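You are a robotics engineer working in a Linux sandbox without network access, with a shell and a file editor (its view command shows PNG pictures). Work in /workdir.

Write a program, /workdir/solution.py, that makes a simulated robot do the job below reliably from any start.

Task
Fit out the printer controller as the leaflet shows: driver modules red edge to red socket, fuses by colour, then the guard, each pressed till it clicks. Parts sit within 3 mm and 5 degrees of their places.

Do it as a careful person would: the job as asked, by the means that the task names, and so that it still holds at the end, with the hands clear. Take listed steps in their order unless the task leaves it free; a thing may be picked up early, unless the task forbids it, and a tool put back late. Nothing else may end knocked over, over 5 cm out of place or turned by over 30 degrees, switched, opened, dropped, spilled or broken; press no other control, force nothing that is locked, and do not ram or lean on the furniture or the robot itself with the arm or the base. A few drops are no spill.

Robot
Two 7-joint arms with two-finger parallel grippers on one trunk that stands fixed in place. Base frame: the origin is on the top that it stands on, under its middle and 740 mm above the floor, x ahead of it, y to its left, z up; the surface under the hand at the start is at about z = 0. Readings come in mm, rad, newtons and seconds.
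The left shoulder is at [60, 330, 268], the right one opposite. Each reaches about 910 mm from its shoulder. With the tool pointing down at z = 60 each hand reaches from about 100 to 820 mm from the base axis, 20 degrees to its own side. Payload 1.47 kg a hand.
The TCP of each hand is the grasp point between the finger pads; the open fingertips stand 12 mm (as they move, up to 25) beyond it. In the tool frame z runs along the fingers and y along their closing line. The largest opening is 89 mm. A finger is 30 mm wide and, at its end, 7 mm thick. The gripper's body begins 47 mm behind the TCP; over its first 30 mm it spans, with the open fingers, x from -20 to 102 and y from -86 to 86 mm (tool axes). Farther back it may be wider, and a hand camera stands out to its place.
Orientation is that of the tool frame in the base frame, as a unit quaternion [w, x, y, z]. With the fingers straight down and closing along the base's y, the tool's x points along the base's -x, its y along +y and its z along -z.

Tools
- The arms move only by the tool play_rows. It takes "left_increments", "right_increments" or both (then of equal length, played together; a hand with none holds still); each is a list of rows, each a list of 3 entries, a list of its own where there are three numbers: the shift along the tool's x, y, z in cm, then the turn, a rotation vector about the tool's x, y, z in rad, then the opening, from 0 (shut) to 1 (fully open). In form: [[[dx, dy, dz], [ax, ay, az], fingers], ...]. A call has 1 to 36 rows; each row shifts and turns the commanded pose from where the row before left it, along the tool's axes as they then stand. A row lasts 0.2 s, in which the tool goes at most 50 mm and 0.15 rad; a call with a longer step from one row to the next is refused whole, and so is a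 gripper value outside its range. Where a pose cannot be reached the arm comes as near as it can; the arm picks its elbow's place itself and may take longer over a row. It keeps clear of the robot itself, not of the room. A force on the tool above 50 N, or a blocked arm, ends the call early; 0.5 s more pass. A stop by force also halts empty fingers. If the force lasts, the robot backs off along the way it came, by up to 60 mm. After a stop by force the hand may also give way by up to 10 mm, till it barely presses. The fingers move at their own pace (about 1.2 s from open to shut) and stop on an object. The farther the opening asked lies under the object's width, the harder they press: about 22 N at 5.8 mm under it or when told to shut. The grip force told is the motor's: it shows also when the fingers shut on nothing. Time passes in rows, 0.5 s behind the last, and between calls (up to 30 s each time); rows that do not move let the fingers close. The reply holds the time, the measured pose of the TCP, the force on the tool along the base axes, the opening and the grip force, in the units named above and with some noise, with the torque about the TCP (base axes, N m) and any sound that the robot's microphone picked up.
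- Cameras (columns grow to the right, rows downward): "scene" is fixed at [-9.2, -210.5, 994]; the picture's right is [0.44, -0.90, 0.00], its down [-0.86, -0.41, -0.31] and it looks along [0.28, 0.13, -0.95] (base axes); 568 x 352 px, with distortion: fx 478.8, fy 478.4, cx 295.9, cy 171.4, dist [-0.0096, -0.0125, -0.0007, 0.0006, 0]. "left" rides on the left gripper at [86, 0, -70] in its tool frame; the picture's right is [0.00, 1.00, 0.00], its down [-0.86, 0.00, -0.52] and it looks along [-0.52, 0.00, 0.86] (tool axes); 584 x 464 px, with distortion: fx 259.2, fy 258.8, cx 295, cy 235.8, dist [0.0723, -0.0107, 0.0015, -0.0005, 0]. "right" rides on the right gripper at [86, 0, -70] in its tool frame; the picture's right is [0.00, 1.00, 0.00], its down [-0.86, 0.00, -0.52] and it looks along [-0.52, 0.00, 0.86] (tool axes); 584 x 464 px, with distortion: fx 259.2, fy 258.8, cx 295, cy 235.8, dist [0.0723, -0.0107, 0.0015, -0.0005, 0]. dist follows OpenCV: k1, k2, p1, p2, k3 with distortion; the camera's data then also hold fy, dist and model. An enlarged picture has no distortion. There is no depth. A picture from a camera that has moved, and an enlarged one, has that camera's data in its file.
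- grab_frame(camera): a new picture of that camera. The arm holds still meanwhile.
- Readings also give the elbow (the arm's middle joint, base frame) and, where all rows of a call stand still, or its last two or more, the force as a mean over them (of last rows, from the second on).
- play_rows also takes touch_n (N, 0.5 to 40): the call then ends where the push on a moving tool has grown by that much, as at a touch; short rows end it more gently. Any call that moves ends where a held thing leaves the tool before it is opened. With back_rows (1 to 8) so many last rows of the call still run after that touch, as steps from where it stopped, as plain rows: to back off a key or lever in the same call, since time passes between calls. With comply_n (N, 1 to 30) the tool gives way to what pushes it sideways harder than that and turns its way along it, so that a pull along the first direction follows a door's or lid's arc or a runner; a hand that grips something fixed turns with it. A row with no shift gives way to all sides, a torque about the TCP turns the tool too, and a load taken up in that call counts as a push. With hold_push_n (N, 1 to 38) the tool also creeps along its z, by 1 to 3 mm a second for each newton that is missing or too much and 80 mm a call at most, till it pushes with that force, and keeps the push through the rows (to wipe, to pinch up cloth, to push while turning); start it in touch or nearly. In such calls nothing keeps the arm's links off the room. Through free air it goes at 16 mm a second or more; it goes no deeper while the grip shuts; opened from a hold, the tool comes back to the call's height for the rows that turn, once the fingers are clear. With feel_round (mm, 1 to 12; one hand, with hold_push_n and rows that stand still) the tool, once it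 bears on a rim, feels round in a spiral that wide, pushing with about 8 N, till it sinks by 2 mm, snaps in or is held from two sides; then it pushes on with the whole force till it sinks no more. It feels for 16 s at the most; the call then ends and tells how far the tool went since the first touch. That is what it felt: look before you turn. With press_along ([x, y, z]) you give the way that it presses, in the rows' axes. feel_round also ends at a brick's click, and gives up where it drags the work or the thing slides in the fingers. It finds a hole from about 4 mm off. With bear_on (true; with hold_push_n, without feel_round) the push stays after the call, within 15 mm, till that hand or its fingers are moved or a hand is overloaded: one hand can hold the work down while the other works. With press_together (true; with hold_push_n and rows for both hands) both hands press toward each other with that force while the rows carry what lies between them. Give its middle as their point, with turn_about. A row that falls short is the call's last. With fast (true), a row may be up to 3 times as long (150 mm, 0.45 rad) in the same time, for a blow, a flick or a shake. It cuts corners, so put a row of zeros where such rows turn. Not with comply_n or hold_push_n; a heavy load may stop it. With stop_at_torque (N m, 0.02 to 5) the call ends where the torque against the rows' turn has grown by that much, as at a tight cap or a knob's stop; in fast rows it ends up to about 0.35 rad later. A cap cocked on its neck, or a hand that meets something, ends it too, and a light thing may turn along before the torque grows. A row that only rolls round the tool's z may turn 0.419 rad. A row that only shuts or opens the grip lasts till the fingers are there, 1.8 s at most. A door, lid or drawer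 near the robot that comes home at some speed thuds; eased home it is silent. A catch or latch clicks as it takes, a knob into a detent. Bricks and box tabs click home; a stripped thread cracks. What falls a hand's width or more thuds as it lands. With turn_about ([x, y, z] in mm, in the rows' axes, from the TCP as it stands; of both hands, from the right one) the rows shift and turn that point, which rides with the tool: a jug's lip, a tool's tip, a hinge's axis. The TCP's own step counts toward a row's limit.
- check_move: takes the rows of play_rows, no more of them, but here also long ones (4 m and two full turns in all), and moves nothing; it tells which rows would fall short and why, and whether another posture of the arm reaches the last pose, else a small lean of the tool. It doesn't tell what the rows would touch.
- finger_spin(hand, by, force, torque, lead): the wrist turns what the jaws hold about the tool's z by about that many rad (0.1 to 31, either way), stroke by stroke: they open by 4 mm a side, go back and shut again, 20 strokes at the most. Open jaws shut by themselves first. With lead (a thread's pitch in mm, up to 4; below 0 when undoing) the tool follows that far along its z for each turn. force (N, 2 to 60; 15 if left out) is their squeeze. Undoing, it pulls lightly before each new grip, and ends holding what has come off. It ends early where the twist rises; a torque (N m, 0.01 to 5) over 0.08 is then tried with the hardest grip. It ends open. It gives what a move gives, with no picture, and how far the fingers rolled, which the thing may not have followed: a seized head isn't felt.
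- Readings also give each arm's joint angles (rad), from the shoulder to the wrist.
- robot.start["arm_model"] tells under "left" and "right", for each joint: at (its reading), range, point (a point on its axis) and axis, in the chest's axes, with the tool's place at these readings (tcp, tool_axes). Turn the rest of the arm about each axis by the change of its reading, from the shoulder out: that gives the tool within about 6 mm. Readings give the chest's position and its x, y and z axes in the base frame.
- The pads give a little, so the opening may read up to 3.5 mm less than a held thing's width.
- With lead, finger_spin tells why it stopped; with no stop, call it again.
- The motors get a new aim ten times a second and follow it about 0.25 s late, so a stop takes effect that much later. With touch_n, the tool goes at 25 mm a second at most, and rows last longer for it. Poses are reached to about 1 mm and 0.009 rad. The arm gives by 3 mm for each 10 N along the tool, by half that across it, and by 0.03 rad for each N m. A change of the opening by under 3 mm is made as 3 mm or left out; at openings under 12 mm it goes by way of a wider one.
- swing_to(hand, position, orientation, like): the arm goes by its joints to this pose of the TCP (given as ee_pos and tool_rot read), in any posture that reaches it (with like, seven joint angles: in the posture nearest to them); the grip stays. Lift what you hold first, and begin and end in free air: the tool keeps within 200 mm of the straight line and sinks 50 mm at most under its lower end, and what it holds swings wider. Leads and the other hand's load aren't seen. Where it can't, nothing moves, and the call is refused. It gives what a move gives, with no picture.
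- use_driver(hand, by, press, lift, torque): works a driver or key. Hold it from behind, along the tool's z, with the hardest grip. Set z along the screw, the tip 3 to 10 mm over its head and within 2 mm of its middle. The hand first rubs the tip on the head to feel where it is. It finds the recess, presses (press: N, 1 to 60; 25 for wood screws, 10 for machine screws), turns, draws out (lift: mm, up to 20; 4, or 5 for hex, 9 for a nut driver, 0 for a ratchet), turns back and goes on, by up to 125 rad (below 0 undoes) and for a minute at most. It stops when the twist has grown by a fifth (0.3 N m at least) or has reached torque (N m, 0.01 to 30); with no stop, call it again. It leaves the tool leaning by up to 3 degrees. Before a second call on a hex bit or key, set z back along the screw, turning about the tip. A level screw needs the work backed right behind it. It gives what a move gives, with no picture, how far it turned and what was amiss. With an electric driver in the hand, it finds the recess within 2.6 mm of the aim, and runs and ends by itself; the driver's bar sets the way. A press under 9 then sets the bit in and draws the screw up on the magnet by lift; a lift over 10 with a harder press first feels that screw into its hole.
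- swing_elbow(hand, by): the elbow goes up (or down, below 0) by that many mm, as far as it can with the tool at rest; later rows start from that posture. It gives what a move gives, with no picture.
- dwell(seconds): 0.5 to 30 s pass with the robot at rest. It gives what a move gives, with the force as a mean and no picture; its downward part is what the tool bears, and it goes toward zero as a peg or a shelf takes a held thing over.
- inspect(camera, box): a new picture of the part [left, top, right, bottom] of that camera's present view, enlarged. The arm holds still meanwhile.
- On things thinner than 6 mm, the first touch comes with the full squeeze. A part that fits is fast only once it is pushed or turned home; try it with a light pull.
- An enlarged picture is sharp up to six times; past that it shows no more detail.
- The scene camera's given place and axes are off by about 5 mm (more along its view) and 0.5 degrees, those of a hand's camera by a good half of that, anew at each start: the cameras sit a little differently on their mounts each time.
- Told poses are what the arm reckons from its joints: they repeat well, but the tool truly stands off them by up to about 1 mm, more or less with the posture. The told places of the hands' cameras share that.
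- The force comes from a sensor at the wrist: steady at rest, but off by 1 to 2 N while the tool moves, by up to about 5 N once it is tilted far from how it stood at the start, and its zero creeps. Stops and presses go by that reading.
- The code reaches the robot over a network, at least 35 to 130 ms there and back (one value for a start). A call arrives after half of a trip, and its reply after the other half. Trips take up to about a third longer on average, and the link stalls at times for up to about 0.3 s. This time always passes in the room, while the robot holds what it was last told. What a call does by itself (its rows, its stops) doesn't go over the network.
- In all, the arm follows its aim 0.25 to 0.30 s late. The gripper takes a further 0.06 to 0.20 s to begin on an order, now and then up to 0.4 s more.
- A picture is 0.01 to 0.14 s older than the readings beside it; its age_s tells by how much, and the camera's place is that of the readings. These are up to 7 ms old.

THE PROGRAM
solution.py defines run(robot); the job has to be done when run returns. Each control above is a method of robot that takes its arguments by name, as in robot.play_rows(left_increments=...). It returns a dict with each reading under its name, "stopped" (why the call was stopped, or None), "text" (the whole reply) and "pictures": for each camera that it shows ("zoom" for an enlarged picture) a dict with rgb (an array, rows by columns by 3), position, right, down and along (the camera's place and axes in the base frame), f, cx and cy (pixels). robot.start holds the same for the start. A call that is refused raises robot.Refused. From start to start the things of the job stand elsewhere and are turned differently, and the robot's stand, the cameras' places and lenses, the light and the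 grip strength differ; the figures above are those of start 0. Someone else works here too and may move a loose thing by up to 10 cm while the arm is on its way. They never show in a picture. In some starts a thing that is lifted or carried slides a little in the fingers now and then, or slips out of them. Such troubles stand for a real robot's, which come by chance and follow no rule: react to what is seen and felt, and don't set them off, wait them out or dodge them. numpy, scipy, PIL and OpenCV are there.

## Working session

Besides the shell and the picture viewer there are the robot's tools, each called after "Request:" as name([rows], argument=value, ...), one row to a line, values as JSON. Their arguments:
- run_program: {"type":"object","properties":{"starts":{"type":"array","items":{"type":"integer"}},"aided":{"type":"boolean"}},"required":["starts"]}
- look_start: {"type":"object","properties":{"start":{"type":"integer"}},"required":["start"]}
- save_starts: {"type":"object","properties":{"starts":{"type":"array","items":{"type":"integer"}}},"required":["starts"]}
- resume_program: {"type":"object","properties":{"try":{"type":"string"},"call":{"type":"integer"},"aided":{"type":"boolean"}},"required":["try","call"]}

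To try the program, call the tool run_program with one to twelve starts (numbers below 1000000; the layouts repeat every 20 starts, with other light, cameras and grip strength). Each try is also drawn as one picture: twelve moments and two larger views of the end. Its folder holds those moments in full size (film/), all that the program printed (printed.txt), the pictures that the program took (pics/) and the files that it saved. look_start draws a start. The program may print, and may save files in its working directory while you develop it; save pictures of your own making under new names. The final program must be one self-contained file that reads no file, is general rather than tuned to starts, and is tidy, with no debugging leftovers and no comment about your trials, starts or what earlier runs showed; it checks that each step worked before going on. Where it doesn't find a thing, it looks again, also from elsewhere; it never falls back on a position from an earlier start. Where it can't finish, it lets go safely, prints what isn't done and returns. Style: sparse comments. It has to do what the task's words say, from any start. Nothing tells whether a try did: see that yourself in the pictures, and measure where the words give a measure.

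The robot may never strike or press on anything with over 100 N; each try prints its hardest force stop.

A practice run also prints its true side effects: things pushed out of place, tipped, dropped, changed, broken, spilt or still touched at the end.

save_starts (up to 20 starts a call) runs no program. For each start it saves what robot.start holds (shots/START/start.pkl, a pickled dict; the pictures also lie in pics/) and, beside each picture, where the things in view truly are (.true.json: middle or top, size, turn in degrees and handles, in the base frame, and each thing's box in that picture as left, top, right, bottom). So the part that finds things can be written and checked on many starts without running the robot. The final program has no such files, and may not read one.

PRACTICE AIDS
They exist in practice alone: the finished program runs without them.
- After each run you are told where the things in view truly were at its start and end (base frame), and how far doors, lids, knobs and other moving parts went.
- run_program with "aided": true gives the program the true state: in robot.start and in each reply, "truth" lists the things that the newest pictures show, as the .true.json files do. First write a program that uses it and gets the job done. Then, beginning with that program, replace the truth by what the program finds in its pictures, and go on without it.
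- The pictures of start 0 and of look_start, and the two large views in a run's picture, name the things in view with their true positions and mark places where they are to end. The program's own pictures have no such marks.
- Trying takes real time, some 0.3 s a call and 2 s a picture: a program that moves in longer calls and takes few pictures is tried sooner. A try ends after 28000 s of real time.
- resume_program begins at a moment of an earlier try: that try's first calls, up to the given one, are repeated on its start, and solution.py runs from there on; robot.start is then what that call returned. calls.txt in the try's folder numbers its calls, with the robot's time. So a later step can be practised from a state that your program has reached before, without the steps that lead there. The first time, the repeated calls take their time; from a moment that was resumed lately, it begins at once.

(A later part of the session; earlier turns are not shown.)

Request:
run_program(starts=[135,137,120,121,124,125,127,130,131,136,132,139], aided=true)

```text
start 135: the program ran to its end; ended at 1782 s after 1001 calls; force stops 0; side effects: none; picture: runs/044_start135/film.png
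truly, at the start (base frame, mm): printer controller middle [216.0, -192.0, 40.0], turned -88.0 degrees; blue driver module middle [255.0, 45.0, 22.0], turned -90.0 degrees; blue driver module middle [176.0, -82.0, 10.0], turned -68.0 degrees; blue driver module middle [250.0, -72.0, 10.0], turned -83.0 degrees; gold driver module middle [205.0, 45.0, 22.0], turned -90.0 degrees; red blade fuse middle [275.0, 20.0, 11.0], turned 28.0 degrees; blue blade fuse middle [295.0, 45.0, 20.0], turned -90.0 degrees; board guard middle [246.0, -459.0, 20.0], turned -85.0 degrees; controller leaflet middle [458.0, -179.0, 133.0], turned -91.0 degrees; guard board middle [267.0, -416.0, 5.0], turned -95.0 degrees; module board middle [240.0, 15.0, 10.0], turned -90.0 degrees
truly, at the end (base frame, mm): printer controller middle [216.0, -192.0, 40.0], turned -88.0 degrees; blue driver module middle [237.0, -143.0, 53.0], turned -88.0 degrees; blue driver module middle [239.0, -207.0, 53.0], turned -88.0 degrees; blue driver module middle [238.0, -175.0, 53.0], turned -88.0 degrees; gold driver module middle [239.0, -239.0, 53.0], turned -88.0 degrees; red blade fuse middle [191.0, -141.0, 51.0], turned 92.0 degrees; blue blade fuse middle [192.0, -176.0, 52.0], turned -88.0 degrees; board guard middle [216.0, -192.0, 83.0], turned 92.0 degrees; guard board middle [267.0, -416.0, 5.0], turned -95.0 degrees
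trying again: the left arm was stopped: stopped in row 19 (left hand): the held thing left the tool; the commanded pose is now the measured one
trying again: the left arm was stopped: stopped in row 21 (left hand): the held thing left the tool; the commanded pose is now the measured one
trying again: the left arm was stopped: stopped in row 12 (left hand): the held thing left the tool; the commanded pose is now the measured one
trying again: the controller does not look the same from all sides
trying again: the controller does not look the same from all sides
trying again: the controller does not look the same from all sides
trying again: the controller does not look the same from all sides
trying again: the right arm was stopped: stopped in row 10 (right hand): the held thing left the tool; the commanded pose is now the measured one
All parts and the guard are home.
1799s real, 1782s sim, 238 pictures

start 137: the program ran to its end; ended at 1354 s after 828 calls; force stops 0; side effects: none; picture: runs/044_start137/film.png
truly, at the start (base frame, mm): printer controller middle [242.0, -90.0, 40.0], turned -100.0 degrees; blue driver module middle [265.0, 140.0, 22.0], turned -92.0 degrees; blue driver module middle [184.0, 85.0, 16.0], turned -111.0 degrees; blue driver module middle [240.0, 76.0, 16.0], turned -69.0 degrees; gold driver module middle [236.0, 173.0, 16.0], turned -174.0 degrees; red blade fuse middle [298.0, 102.0, 11.0], turned -92.0 degrees; blue blade fuse middle [305.0, 178.0, 7.0], turned 178.0 degrees; board guard middle [239.0, -375.0, 20.0], turned -59.0 degrees; controller leaflet middle [471.0, -114.0, 133.0], turned -94.0 degrees; module board middle [249.0, 110.0, 10.0], turned -92.0 degrees
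truly, at the end (base frame, mm): printer controller middle [240.0, -93.0, 40.0], turned -100.0 degrees; blue driver module middle [270.0, -49.0, 53.0], turned -100.0 degrees; blue driver module middle [265.0, -81.0, 54.0], turned -100.0 degrees; blue driver module middle [259.0, -112.0, 53.0], turned -100.0 degrees; gold driver module middle [254.0, -144.0, 53.0], turned -100.0 degrees; red blade fuse middle [226.0, -37.0, 51.0], turned -100.0 degrees; blue blade fuse middle [220.0, -73.0, 51.0], turned 81.0 degrees; board guard middle [240.0, -93.0, 83.0], turned 80.0 degrees
All parts and the guard are home.
1332s real, 1354s sim, 154 pictures

start 120: the program ran to its end; ended at 1258 s after 730 calls; force stops 0; side effects: none; picture: runs/044_start120/film.png
truly, at the start (base frame, mm): printer controller middle [304.0, -179.0, 40.0], turned -81.0 degrees; blue driver module middle [270.0, 28.0, 16.0], turned -145.0 degrees; blue driver module middle [219.0, -19.0, 16.0], turned -37.0 degrees; blue driver module middle [305.0, -15.0, 22.0], turned -90.0 degrees; gold driver module middle [233.0, 91.0, 11.0], turned 90.0 degrees; red blade fuse middle [315.0, 7.0, 11.0], turned 146.0 degrees; blue blade fuse middle [345.0, 45.0, 20.0], turned -90.0 degrees; board guard middle [275.0, -443.0, 20.0], turned -51.0 degrees; controller leaflet middle [499.0, -207.0, 133.0], turned -92.0 degrees; module board middle [290.0, 15.0, 10.0], turned -90.0 degrees; guard board middle [310.0, -415.0, 5.0], turned -87.0 degrees
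truly, at the end (base frame, mm): printer controller middle [303.0, -178.0, 40.0], turned -81.0 degrees; blue driver module middle [323.0, -159.0, 53.0], turned -81.0 degrees; blue driver module middle [328.0, -191.0, 53.0], turned -81.0 degrees; blue driver module middle [318.0, -127.0, 54.0], turned -81.0 degrees; gold driver module middle [333.0, -222.0, 53.0], turned -81.0 degrees; red blade fuse middle [272.0, -130.0, 52.0], turned 98.0 degrees; blue blade fuse middle [277.0, -166.0, 51.0], turned -81.0 degrees; board guard middle [303.0, -178.0, 83.0], turned 99.0 degrees; guard board middle [310.0, -415.0, 5.0], turned -87.0 degrees
All parts and the guard are home.
1247s real, 1258s sim, 132 pictures

start 121: the program ran to its end; ended at 2245 s after 1235 calls; force stops 0; side effects: none; picture: runs/044_start121/film.png
truly, at the start (base frame, mm): printer controller middle [227.0, -151.0, 40.0], turned 3.0 degrees; blue driver module middle [255.0, 95.0, 22.0], turned -90.0 degrees; blue driver module middle [220.0, -13.0, 12.0], turned -49.0 degrees; blue driver module middle [255.0, 35.0, 22.0], turned -90.0 degrees; gold driver module middle [212.0, 59.0, 16.0], turned 162.0 degrees; red blade fuse middle [328.0, 41.0, 2.0], turned -7.0 degrees; blue blade fuse middle [299.0, 142.0, 2.0], turned 97.0 degrees; board guard middle [221.0, -416.0, 20.0], turned 81.0 degrees; controller leaflet middle [473.0, -85.0, 133.0], turned -85.0 degrees; module board middle [240.0, 65.0, 10.0], turned -90.0 degrees; guard board middle [240.0, -395.0, 5.0], turned -70.0 degrees
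truly, at the end (base frame, mm): printer controller middle [227.0, -150.0, 40.0], turned 3.0 degrees; blue driver module middle [210.0, -129.0, 54.0], turned 4.0 degrees; blue driver module middle [242.0, -128.0, 53.0], turned 3.0 degrees; blue driver module middle [178.0, -131.0, 53.0], turned 3.0 degrees; gold driver module middle [274.0, -126.0, 53.0], turned 3.0 degrees; red blade fuse middle [177.0, -177.0, 51.0], turned 4.0 degrees; blue blade fuse middle [287.0, -66.0, 2.0], turned 68.0 degrees; board guard middle [221.0, -416.0, 20.0], turned 81.0 degrees; guard board middle [240.0, -395.0, 5.0], turned -70.0 degrees
trying again: the fingers did not close squarely on the red fuse
trying again: the fingers did not close squarely on the red fuse
trying again: the fingers did not close squarely on the blue fuse
trying again: the blue fuse met something as it was set down
trying again: the left arm was stopped: stopped in row 15 (left hand): the held thing left the tool; the commanded pose is now the measured one
trying again: the blue fuse does not lie in the fingers as it should
trying again: the left arm was stopped: stopped in row 12 (left hand): the held thing left the tool; the commanded pose is now the measured one
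trying again: the fingers did not close squarely on the blue fuse
trying again: the blue fuse is no longer where it was
trying again: the blue fuse is no longer where it was
trying again: the blue fuse is no longer where it was
trying again: the fingers did not close squarely on the blue fuse
trying again: the left arm was stopped: stopped in row 23 (left hand): the held thing left the tool; the commanded pose is now the measured one
trying again: the left arm was stopped: stopped in row 7 (left hand): the force on the tool changed by as much as was asked; the commanded pose now lies on the row's line, as far along as the tool got
trying again: the left arm was stopped: stopped in row 3 (left hand): the force on the tool changed by as much as was asked; the commanded pose now lies on the row's line, as far along as the tool got
trying again: the blue fuse has turned in the fingers
trying again: the left arm was stopped: stopped in row 4 (left hand): the held thing left the tool; the commanded pose is now the measured one
Not done: blue fuse, orange guard
2109s real, 2245s sim, 243 pictures

start 124: the program ran to its end; ended at 2090 s after 1147 calls; force stops 0; side effects: none; picture: runs/044_start124/film.png
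truly, at the start (base frame, mm): printer controller middle [258.0, -156.0, 40.0], turned -175.0 degrees; blue driver module middle [329.0, 73.0, 16.0], turned -178.0 degrees; blue driver module middle [227.0, -12.0, 16.0], turned -172.0 degrees; blue driver module middle [282.0, 29.0, 16.0], turned 112.0 degrees; gold driver module middle [232.0, 80.0, 16.0], turned 110.0 degrees; red blade fuse middle [370.0, -24.0, 2.0], turned 64.0 degrees; blue blade fuse middle [387.0, 28.0, 2.0], turned 4.0 degrees; board guard middle [250.0, -460.0, 20.0], turned 111.0 degrees; controller leaflet middle [487.0, -264.0, 133.0], turned -91.0 degrees; module board middle [282.0, 38.0, 10.0], turned -106.0 degrees; guard board middle [289.0, -407.0, 5.0], turned -95.0 degrees
truly, at the end (base frame, mm): printer controller middle [256.0, -157.0, 40.0], turned -175.0 degrees; blue driver module middle [242.0, -180.0, 53.0], turned -175.0 degrees; blue driver module middle [274.0, -177.0, 53.0], turned -175.0 degrees; blue driver module middle [306.0, -174.0, 53.0], turned -175.0 degrees; gold driver module middle [210.0, -183.0, 53.0], turned -175.0 degrees; red blade fuse middle [306.0, -128.0, 51.0], turned -175.0 degrees; blue blade fuse middle [270.0, -131.0, 51.0], turned -174.0 degrees; board guard middle [256.0, -157.0, 83.0], turned -175.0 degrees; guard board middle [289.0, -407.0, 5.0], turned -95.0 degrees
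trying again: the left arm was stopped: out of reach
trying again: the left arm was stopped: stopped in row 11 (left hand): the held thing left the tool; the commanded pose is now the measured one
trying again: the left arm was stopped: stopped in row 9 (left hand): the held thing left the tool; the commanded pose is now the measured one
trying again: the left arm was stopped: stopped in row 17 (left hand): the held thing left the tool; the commanded pose is now the measured one
trying again: the gold module is no longer where it was
All parts and the guard are home.
2010s real, 2090s sim, 236 pictures

start 125: the program ran to its end; ended at 1149 s after 679 calls; force stops 0; side effects: none; picture: runs/044_start125/film.png
truly, at the start (base frame, mm): printer controller middle [219.0, -141.0, 40.0], turned -116.0 degrees; blue driver module middle [243.0, 66.0, 16.0], turned -164.0 degrees; blue driver module middle [205.0, 52.0, 22.0], turned -93.0 degrees; blue driver module middle [262.0, 29.0, 16.0], turned 24.0 degrees; gold driver module middle [209.0, 112.0, 22.0], turned -93.0 degrees; red blade fuse middle [295.0, 47.0, 20.0], turned -93.0 degrees; blue blade fuse middle [315.0, 118.0, 11.0], turned 5.0 degrees; board guard middle [263.0, -475.0, 20.0], turned 165.0 degrees; controller leaflet middle [448.0, -146.0, 133.0], turned -88.0 degrees; module board middle [242.0, 80.0, 10.0], turned -93.0 degrees; guard board middle [245.0, -381.0, 5.0], turned -91.0 degrees
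truly, at the end (base frame, mm): printer controller middle [215.0, -144.0, 40.0], turned -116.0 degrees; blue driver module middle [242.0, -139.0, 53.0], turned -116.0 degrees; blue driver module middle [256.0, -110.0, 53.0], turned -115.0 degrees; blue driver module middle [228.0, -168.0, 53.0], turned -116.0 degrees; gold driver module middle [214.0, -197.0, 53.0], turned -115.0 degrees; red blade fuse middle [216.0, -87.0, 51.0], turned -115.0 degrees; blue blade fuse middle [200.0, -119.0, 51.0], turned 65.0 degrees; board guard middle [215.0, -144.0, 83.0], turned -116.0 degrees; guard board middle [245.0, -381.0, 5.0], turned -91.0 degrees
All parts and the guard are home.
1167s real, 1149s sim, 132 pictures

start 127: the program ran to its end; ended at 1544 s after 900 calls; force stops 0; side effects: none; picture: runs/044_start127/film.png
truly, at the start (base frame, mm): printer controller middle [226.0, -179.0, 40.0], turned -102.0 degrees; blue driver module middle [228.0, 58.0, 16.0], turned -64.0 degrees; blue driver module middle [166.0, 40.0, 16.0], turned 149.0 degrees; blue driver module middle [242.0, 5.0, 22.0], turned -109.0 degrees; gold driver module middle [163.0, 104.0, 10.0], turned 168.0 degrees; red blade fuse middle [302.0, -26.0, 8.0], turned 15.0 degrees; blue blade fuse middle [316.0, 69.0, 11.0], turned -109.0 degrees; board guard middle [221.0, -489.0, 20.0], turned -148.0 degrees; controller leaflet middle [462.0, -247.0, 133.0], turned -92.0 degrees; module board middle [237.0, 38.0, 10.0], turned -109.0 degrees; guard board middle [243.0, -434.0, 5.0], turned -94.0 degrees
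truly, at the end (base frame, mm): printer controller middle [226.0, -179.0, 40.0], turned -102.0 degrees; blue driver module middle [244.0, -200.0, 53.0], turned -102.0 degrees; blue driver module middle [251.0, -168.0, 53.0], turned -102.0 degrees; blue driver module middle [257.0, -137.0, 53.0], turned -102.0 degrees; gold driver module middle [237.0, -231.0, 53.0], turned -102.0 degrees; red blade fuse middle [213.0, -124.0, 51.0], turned 77.0 degrees; blue blade fuse middle [206.0, -159.0, 51.0], turned 77.0 degrees; board guard middle [226.0, -179.0, 83.0], turned -102.0 degrees; guard board middle [243.0, -434.0, 5.0], turned -94.0 degrees
trying again: the red fuse is no longer where it was
trying again: the red fuse is no longer where it was
trying again: the red fuse is no longer where it was
All parts and the guard are home.
1541s real, 1544s sim, 175 pictures

start 130: the program ran to its end; ended at 1372 s after 815 calls; force stops 0; side effects: none; picture: runs/044_start130/film.png
truly, at the start (base frame, mm): printer controller middle [203.0, -172.0, 40.0], turned 166.0 degrees; blue driver module middle [246.0, 68.0, 16.0], turned 102.0 degrees; blue driver module middle [151.0, -36.0, 12.0], turned -177.0 degrees; blue driver module middle [258.0, -67.0, 7.0], turned 101.0 degrees; gold driver module middle [153.0, 90.0, 7.0], turned -45.0 degrees; red blade fuse middle [336.0, -54.0, 2.0], turned -113.0 degrees; blue blade fuse middle [337.0, 2.0, 2.0], turned -122.0 degrees; board guard middle [197.0, -478.0, 20.0], turned -134.0 degrees; controller leaflet middle [471.0, -169.0, 133.0], turned -85.0 degrees; guard board middle [222.0, -387.0, 5.0], turned -71.0 degrees; module board middle [240.0, 15.0, 10.0], turned -90.0 degrees
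truly, at the end (base frame, mm): printer controller middle [202.0, -172.0, 40.0], turned 166.0 degrees; blue driver module middle [244.0, -205.0, 53.0], turned 166.0 degrees; blue driver module middle [213.0, -197.0, 53.0], turned 166.0 degrees; blue driver module middle [181.0, -190.0, 53.0], turned 166.0 degrees; gold driver module middle [150.0, -182.0, 53.0], turned 166.0 degrees; red blade fuse middle [259.0, -161.0, 51.0], turned 166.0 degrees; blue blade fuse middle [223.0, -153.0, 52.0], turned 167.0 degrees; board guard middle [202.0, -172.0, 83.0], turned -14.0 degrees; guard board middle [222.0, -387.0, 5.0], turned -71.0 degrees
trying again: the blue fuse is no longer where it was
All parts and the guard are home.
1410s real, 1372s sim, 153 pictures

start 131: the program ran to its end; ended at 1662 s after 961 calls; force stops 0; side effects: none; picture: runs/044_start131/film.png
truly, at the start (base frame, mm): printer controller middle [242.0, -250.0, 40.0], turned -82.0 degrees; blue driver module middle [289.0, 45.0, 12.0], turned 80.0 degrees; blue driver module middle [192.0, -120.0, 12.0], turned -92.0 degrees; blue driver module middle [262.0, -82.0, 16.0], turned -177.0 degrees; gold driver module middle [201.0, -28.0, 16.0], turned 178.0 degrees; red blade fuse middle [299.0, -96.0, 11.0], turned 167.0 degrees; blue blade fuse middle [329.0, -14.0, 2.0], turned -26.0 degrees; board guard middle [215.0, -466.0, 20.0], turned -31.0 degrees; controller leaflet middle [469.0, -318.0, 133.0], turned -97.0 degrees; module board middle [240.0, -35.0, 10.0], turned -90.0 degrees; guard board middle [218.0, -494.0, 5.0], turned -115.0 degrees
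truly, at the end (base frame, mm): printer controller middle [242.0, -250.0, 40.0], turned -82.0 degrees; blue driver module middle [261.0, -231.0, 53.0], turned -82.0 degrees; blue driver module middle [257.0, -199.0, 53.0], turned -82.0 degrees; blue driver module middle [266.0, -263.0, 53.0], turned -82.0 degrees; gold driver module middle [270.0, -294.0, 54.0], turned -82.0 degrees; red blade fuse middle [211.0, -202.0, 51.0], turned -81.0 degrees; blue blade fuse middle [216.0, -237.0, 51.0], turned -81.0 degrees; board guard middle [242.0, -250.0, 83.0], turned 98.0 degrees; guard board middle [218.0, -494.0, 5.0], turned -115.0 degrees
trying again: the red fuse has turned in the fingers
All parts and the guard are home.
1688s real, 1662s sim, 179 pictures

start 136: the program ran to its end; ended at 1695 s after 961 calls; force stops 0; side effects: none; picture: runs/044_start136/film.png
truly, at the start (base frame, mm): printer controller middle [268.0, -71.0, 40.0], turned -167.0 degrees; blue driver module middle [297.0, 136.0, 22.0], turned -84.0 degrees; blue driver module middle [230.0, 42.0, 16.0], turned 72.0 degrees; blue driver module middle [322.0, 55.0, 16.0], turned 31.0 degrees; gold driver module middle [224.0, 149.0, 16.0], turned -68.0 degrees; red blade fuse middle [377.0, 78.0, 2.0], turned -157.0 degrees; blue blade fuse middle [359.0, 176.0, 8.0], turned 49.0 degrees; board guard middle [281.0, -271.0, 20.0], turned 97.0 degrees; controller leaflet middle [493.0, -130.0, 133.0], turned -90.0 degrees; module board middle [285.0, 105.0, 10.0], turned -84.0 degrees; guard board middle [273.0, -290.0, 5.0], turned -93.0 degrees
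truly, at the end (base frame, mm): printer controller middle [268.0, -70.0, 40.0], turned -167.0 degrees; blue driver module middle [319.0, -81.0, 53.0], turned -167.0 degrees; blue driver module middle [288.0, -88.0, 53.0], turned -167.0 degrees; blue driver module middle [257.0, -95.0, 53.0], turned -167.0 degrees; gold driver module middle [226.0, -102.0, 53.0], turned -167.0 degrees; red blade fuse middle [313.0, -35.0, 51.0], turned 13.0 degrees; blue blade fuse middle [278.0, -43.0, 51.0], turned 13.0 degrees; board guard middle [268.0, -70.0, 83.0], turned 13.0 degrees
trying again: the red fuse is no longer where it was
trying again: the red fuse has turned in the fingers
trying again: the red fuse has turned in the fingers
trying again: the left arm was stopped: stopped in row 7 (left hand): the held thing left the tool; the commanded pose is now the measured one
All parts and the guard are home.
1716s real, 1695s sim, 195 pictures

start 132: the program ran to its end; ended at 2017 s after 1150 calls; force stops 0; side effects: none; picture: runs/044_start132/film.png
truly, at the start (base frame, mm): printer controller middle [265.0, -109.0, 40.0], turned -88.0 degrees; blue driver module middle [293.0, 225.0, 7.0], turned 17.0 degrees; blue driver module middle [189.0, 67.0, 10.0], turned -165.0 degrees; blue driver module middle [298.0, 26.0, 10.0], turned -111.0 degrees; gold driver module middle [203.0, 113.0, 12.0], turned -178.0 degrees; red blade fuse middle [365.0, 67.0, 11.0], turned -118.0 degrees; blue blade fuse middle [347.0, 107.0, 11.0], turned -164.0 degrees; board guard middle [290.0, -363.0, 20.0], turned -110.0 degrees; controller leaflet middle [511.0, 35.0, 133.0], turned -95.0 degrees; module board middle [290.0, 115.0, 10.0], turned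 -90.0 degrees; guard board middle [257.0, -336.0, 5.0], turned -76.0 degrees
truly, at the end (base frame, mm): printer controller middle [265.0, -108.0, 40.0], turned -88.0 degrees; blue driver module middle [285.0, -59.0, 53.0], turned -88.0 degrees; blue driver module middle [287.0, -91.0, 53.0], turned -88.0 degrees; blue driver module middle [288.0, -123.0, 54.0], turned -88.0 degrees; gold driver module middle [289.0, -155.0, 53.0], turned -88.0 degrees; red blade fuse middle [239.0, -57.0, 51.0], turned 92.0 degrees; blue blade fuse middle [241.0, -93.0, 51.0], turned 93.0 degrees; board guard middle [265.0, -108.0, 83.0], turned -88.0 degrees
trying again: the blue module is no longer where it was
trying again: the part is not where it was set down
All parts and the guard are home.
2144s real, 2017s sim, 224 pictures

start 139: the program ran to its end; ended at 1592 s after 946 calls; force stops 0; side effects: none; picture: runs/044_start139/film.png
truly, at the start (base frame, mm): printer controller middle [279.0, -65.0, 40.0], turned -176.0 degrees; blue driver module middle [324.0, 206.0, 7.0], turned 70.0 degrees; blue driver module middle [224.0, 89.0, 16.0], turned -11.0 degrees; blue driver module middle [302.0, 76.0, 22.0], turned -94.0 degrees; gold driver module middle [204.0, 145.0, 11.0], turned 166.0 degrees; red blade fuse middle [340.0, 104.0, 11.0], turned -98.0 degrees; blue blade fuse middle [389.0, 132.0, 2.0], turned -171.0 degrees; board guard middle [279.0, -308.0, 20.0], turned 120.0 degrees; controller leaflet middle [523.0, -79.0, 133.0], turned -82.0 degrees; module board middle [289.0, 107.0, 10.0], turned -94.0 degrees; guard board middle [274.0, -370.0, 5.0], turned -96.0 degrees
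truly, at the end (base frame, mm): printer controller middle [279.0, -64.0, 40.0], turned -176.0 degrees; blue driver module middle [297.0, -85.0, 53.0], turned -176.0 degrees; blue driver module middle [265.0, -88.0, 53.0], turned -176.0 degrees; blue driver module middle [328.0, -83.0, 53.0], turned -176.0 degrees; gold driver module middle [233.0, -90.0, 53.0], turned -176.0 degrees; red blade fuse middle [329.0, -37.0, 51.0], turned -176.0 degrees; blue blade fuse middle [293.0, -40.0, 51.0], turned -176.0 degrees; board guard middle [279.0, -64.0, 83.0], turned -176.0 degrees; guard board middle [274.0, -370.0, 5.0], turned -96.0 degrees
trying again: the blue module is no longer where it was
trying again: the part is not where it was set down
All parts and the guard are home.
1635s real, 1592s sim, 190 pictures
```

```bash
cd /workdir; ls; ls runs | tail -15; wc -l dev/p*.py
```

```text
dev
dev_bak19
dev_bak21
dev_bak24
dev_bak30
dev_bak36
dev_bak36b
dev_bak44
pics
runs
shots
solution.py
start0
v
043_start246
043_start256
043_start259
044_start120
044_start121
044_start124
044_start125
044_start127
044_start130
044_start131
044_start132
044_start135
044_start136
044_start137
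044_start139
  139 dev/p1_geo.py
  253 dev/p2_models.py
  300 dev/p3_vis.py
  236 dev/p4_arm.py
  219 dev/p5_task.py
  496 dev/p6_job.py
    7 dev/pics.py
 1650 total
```

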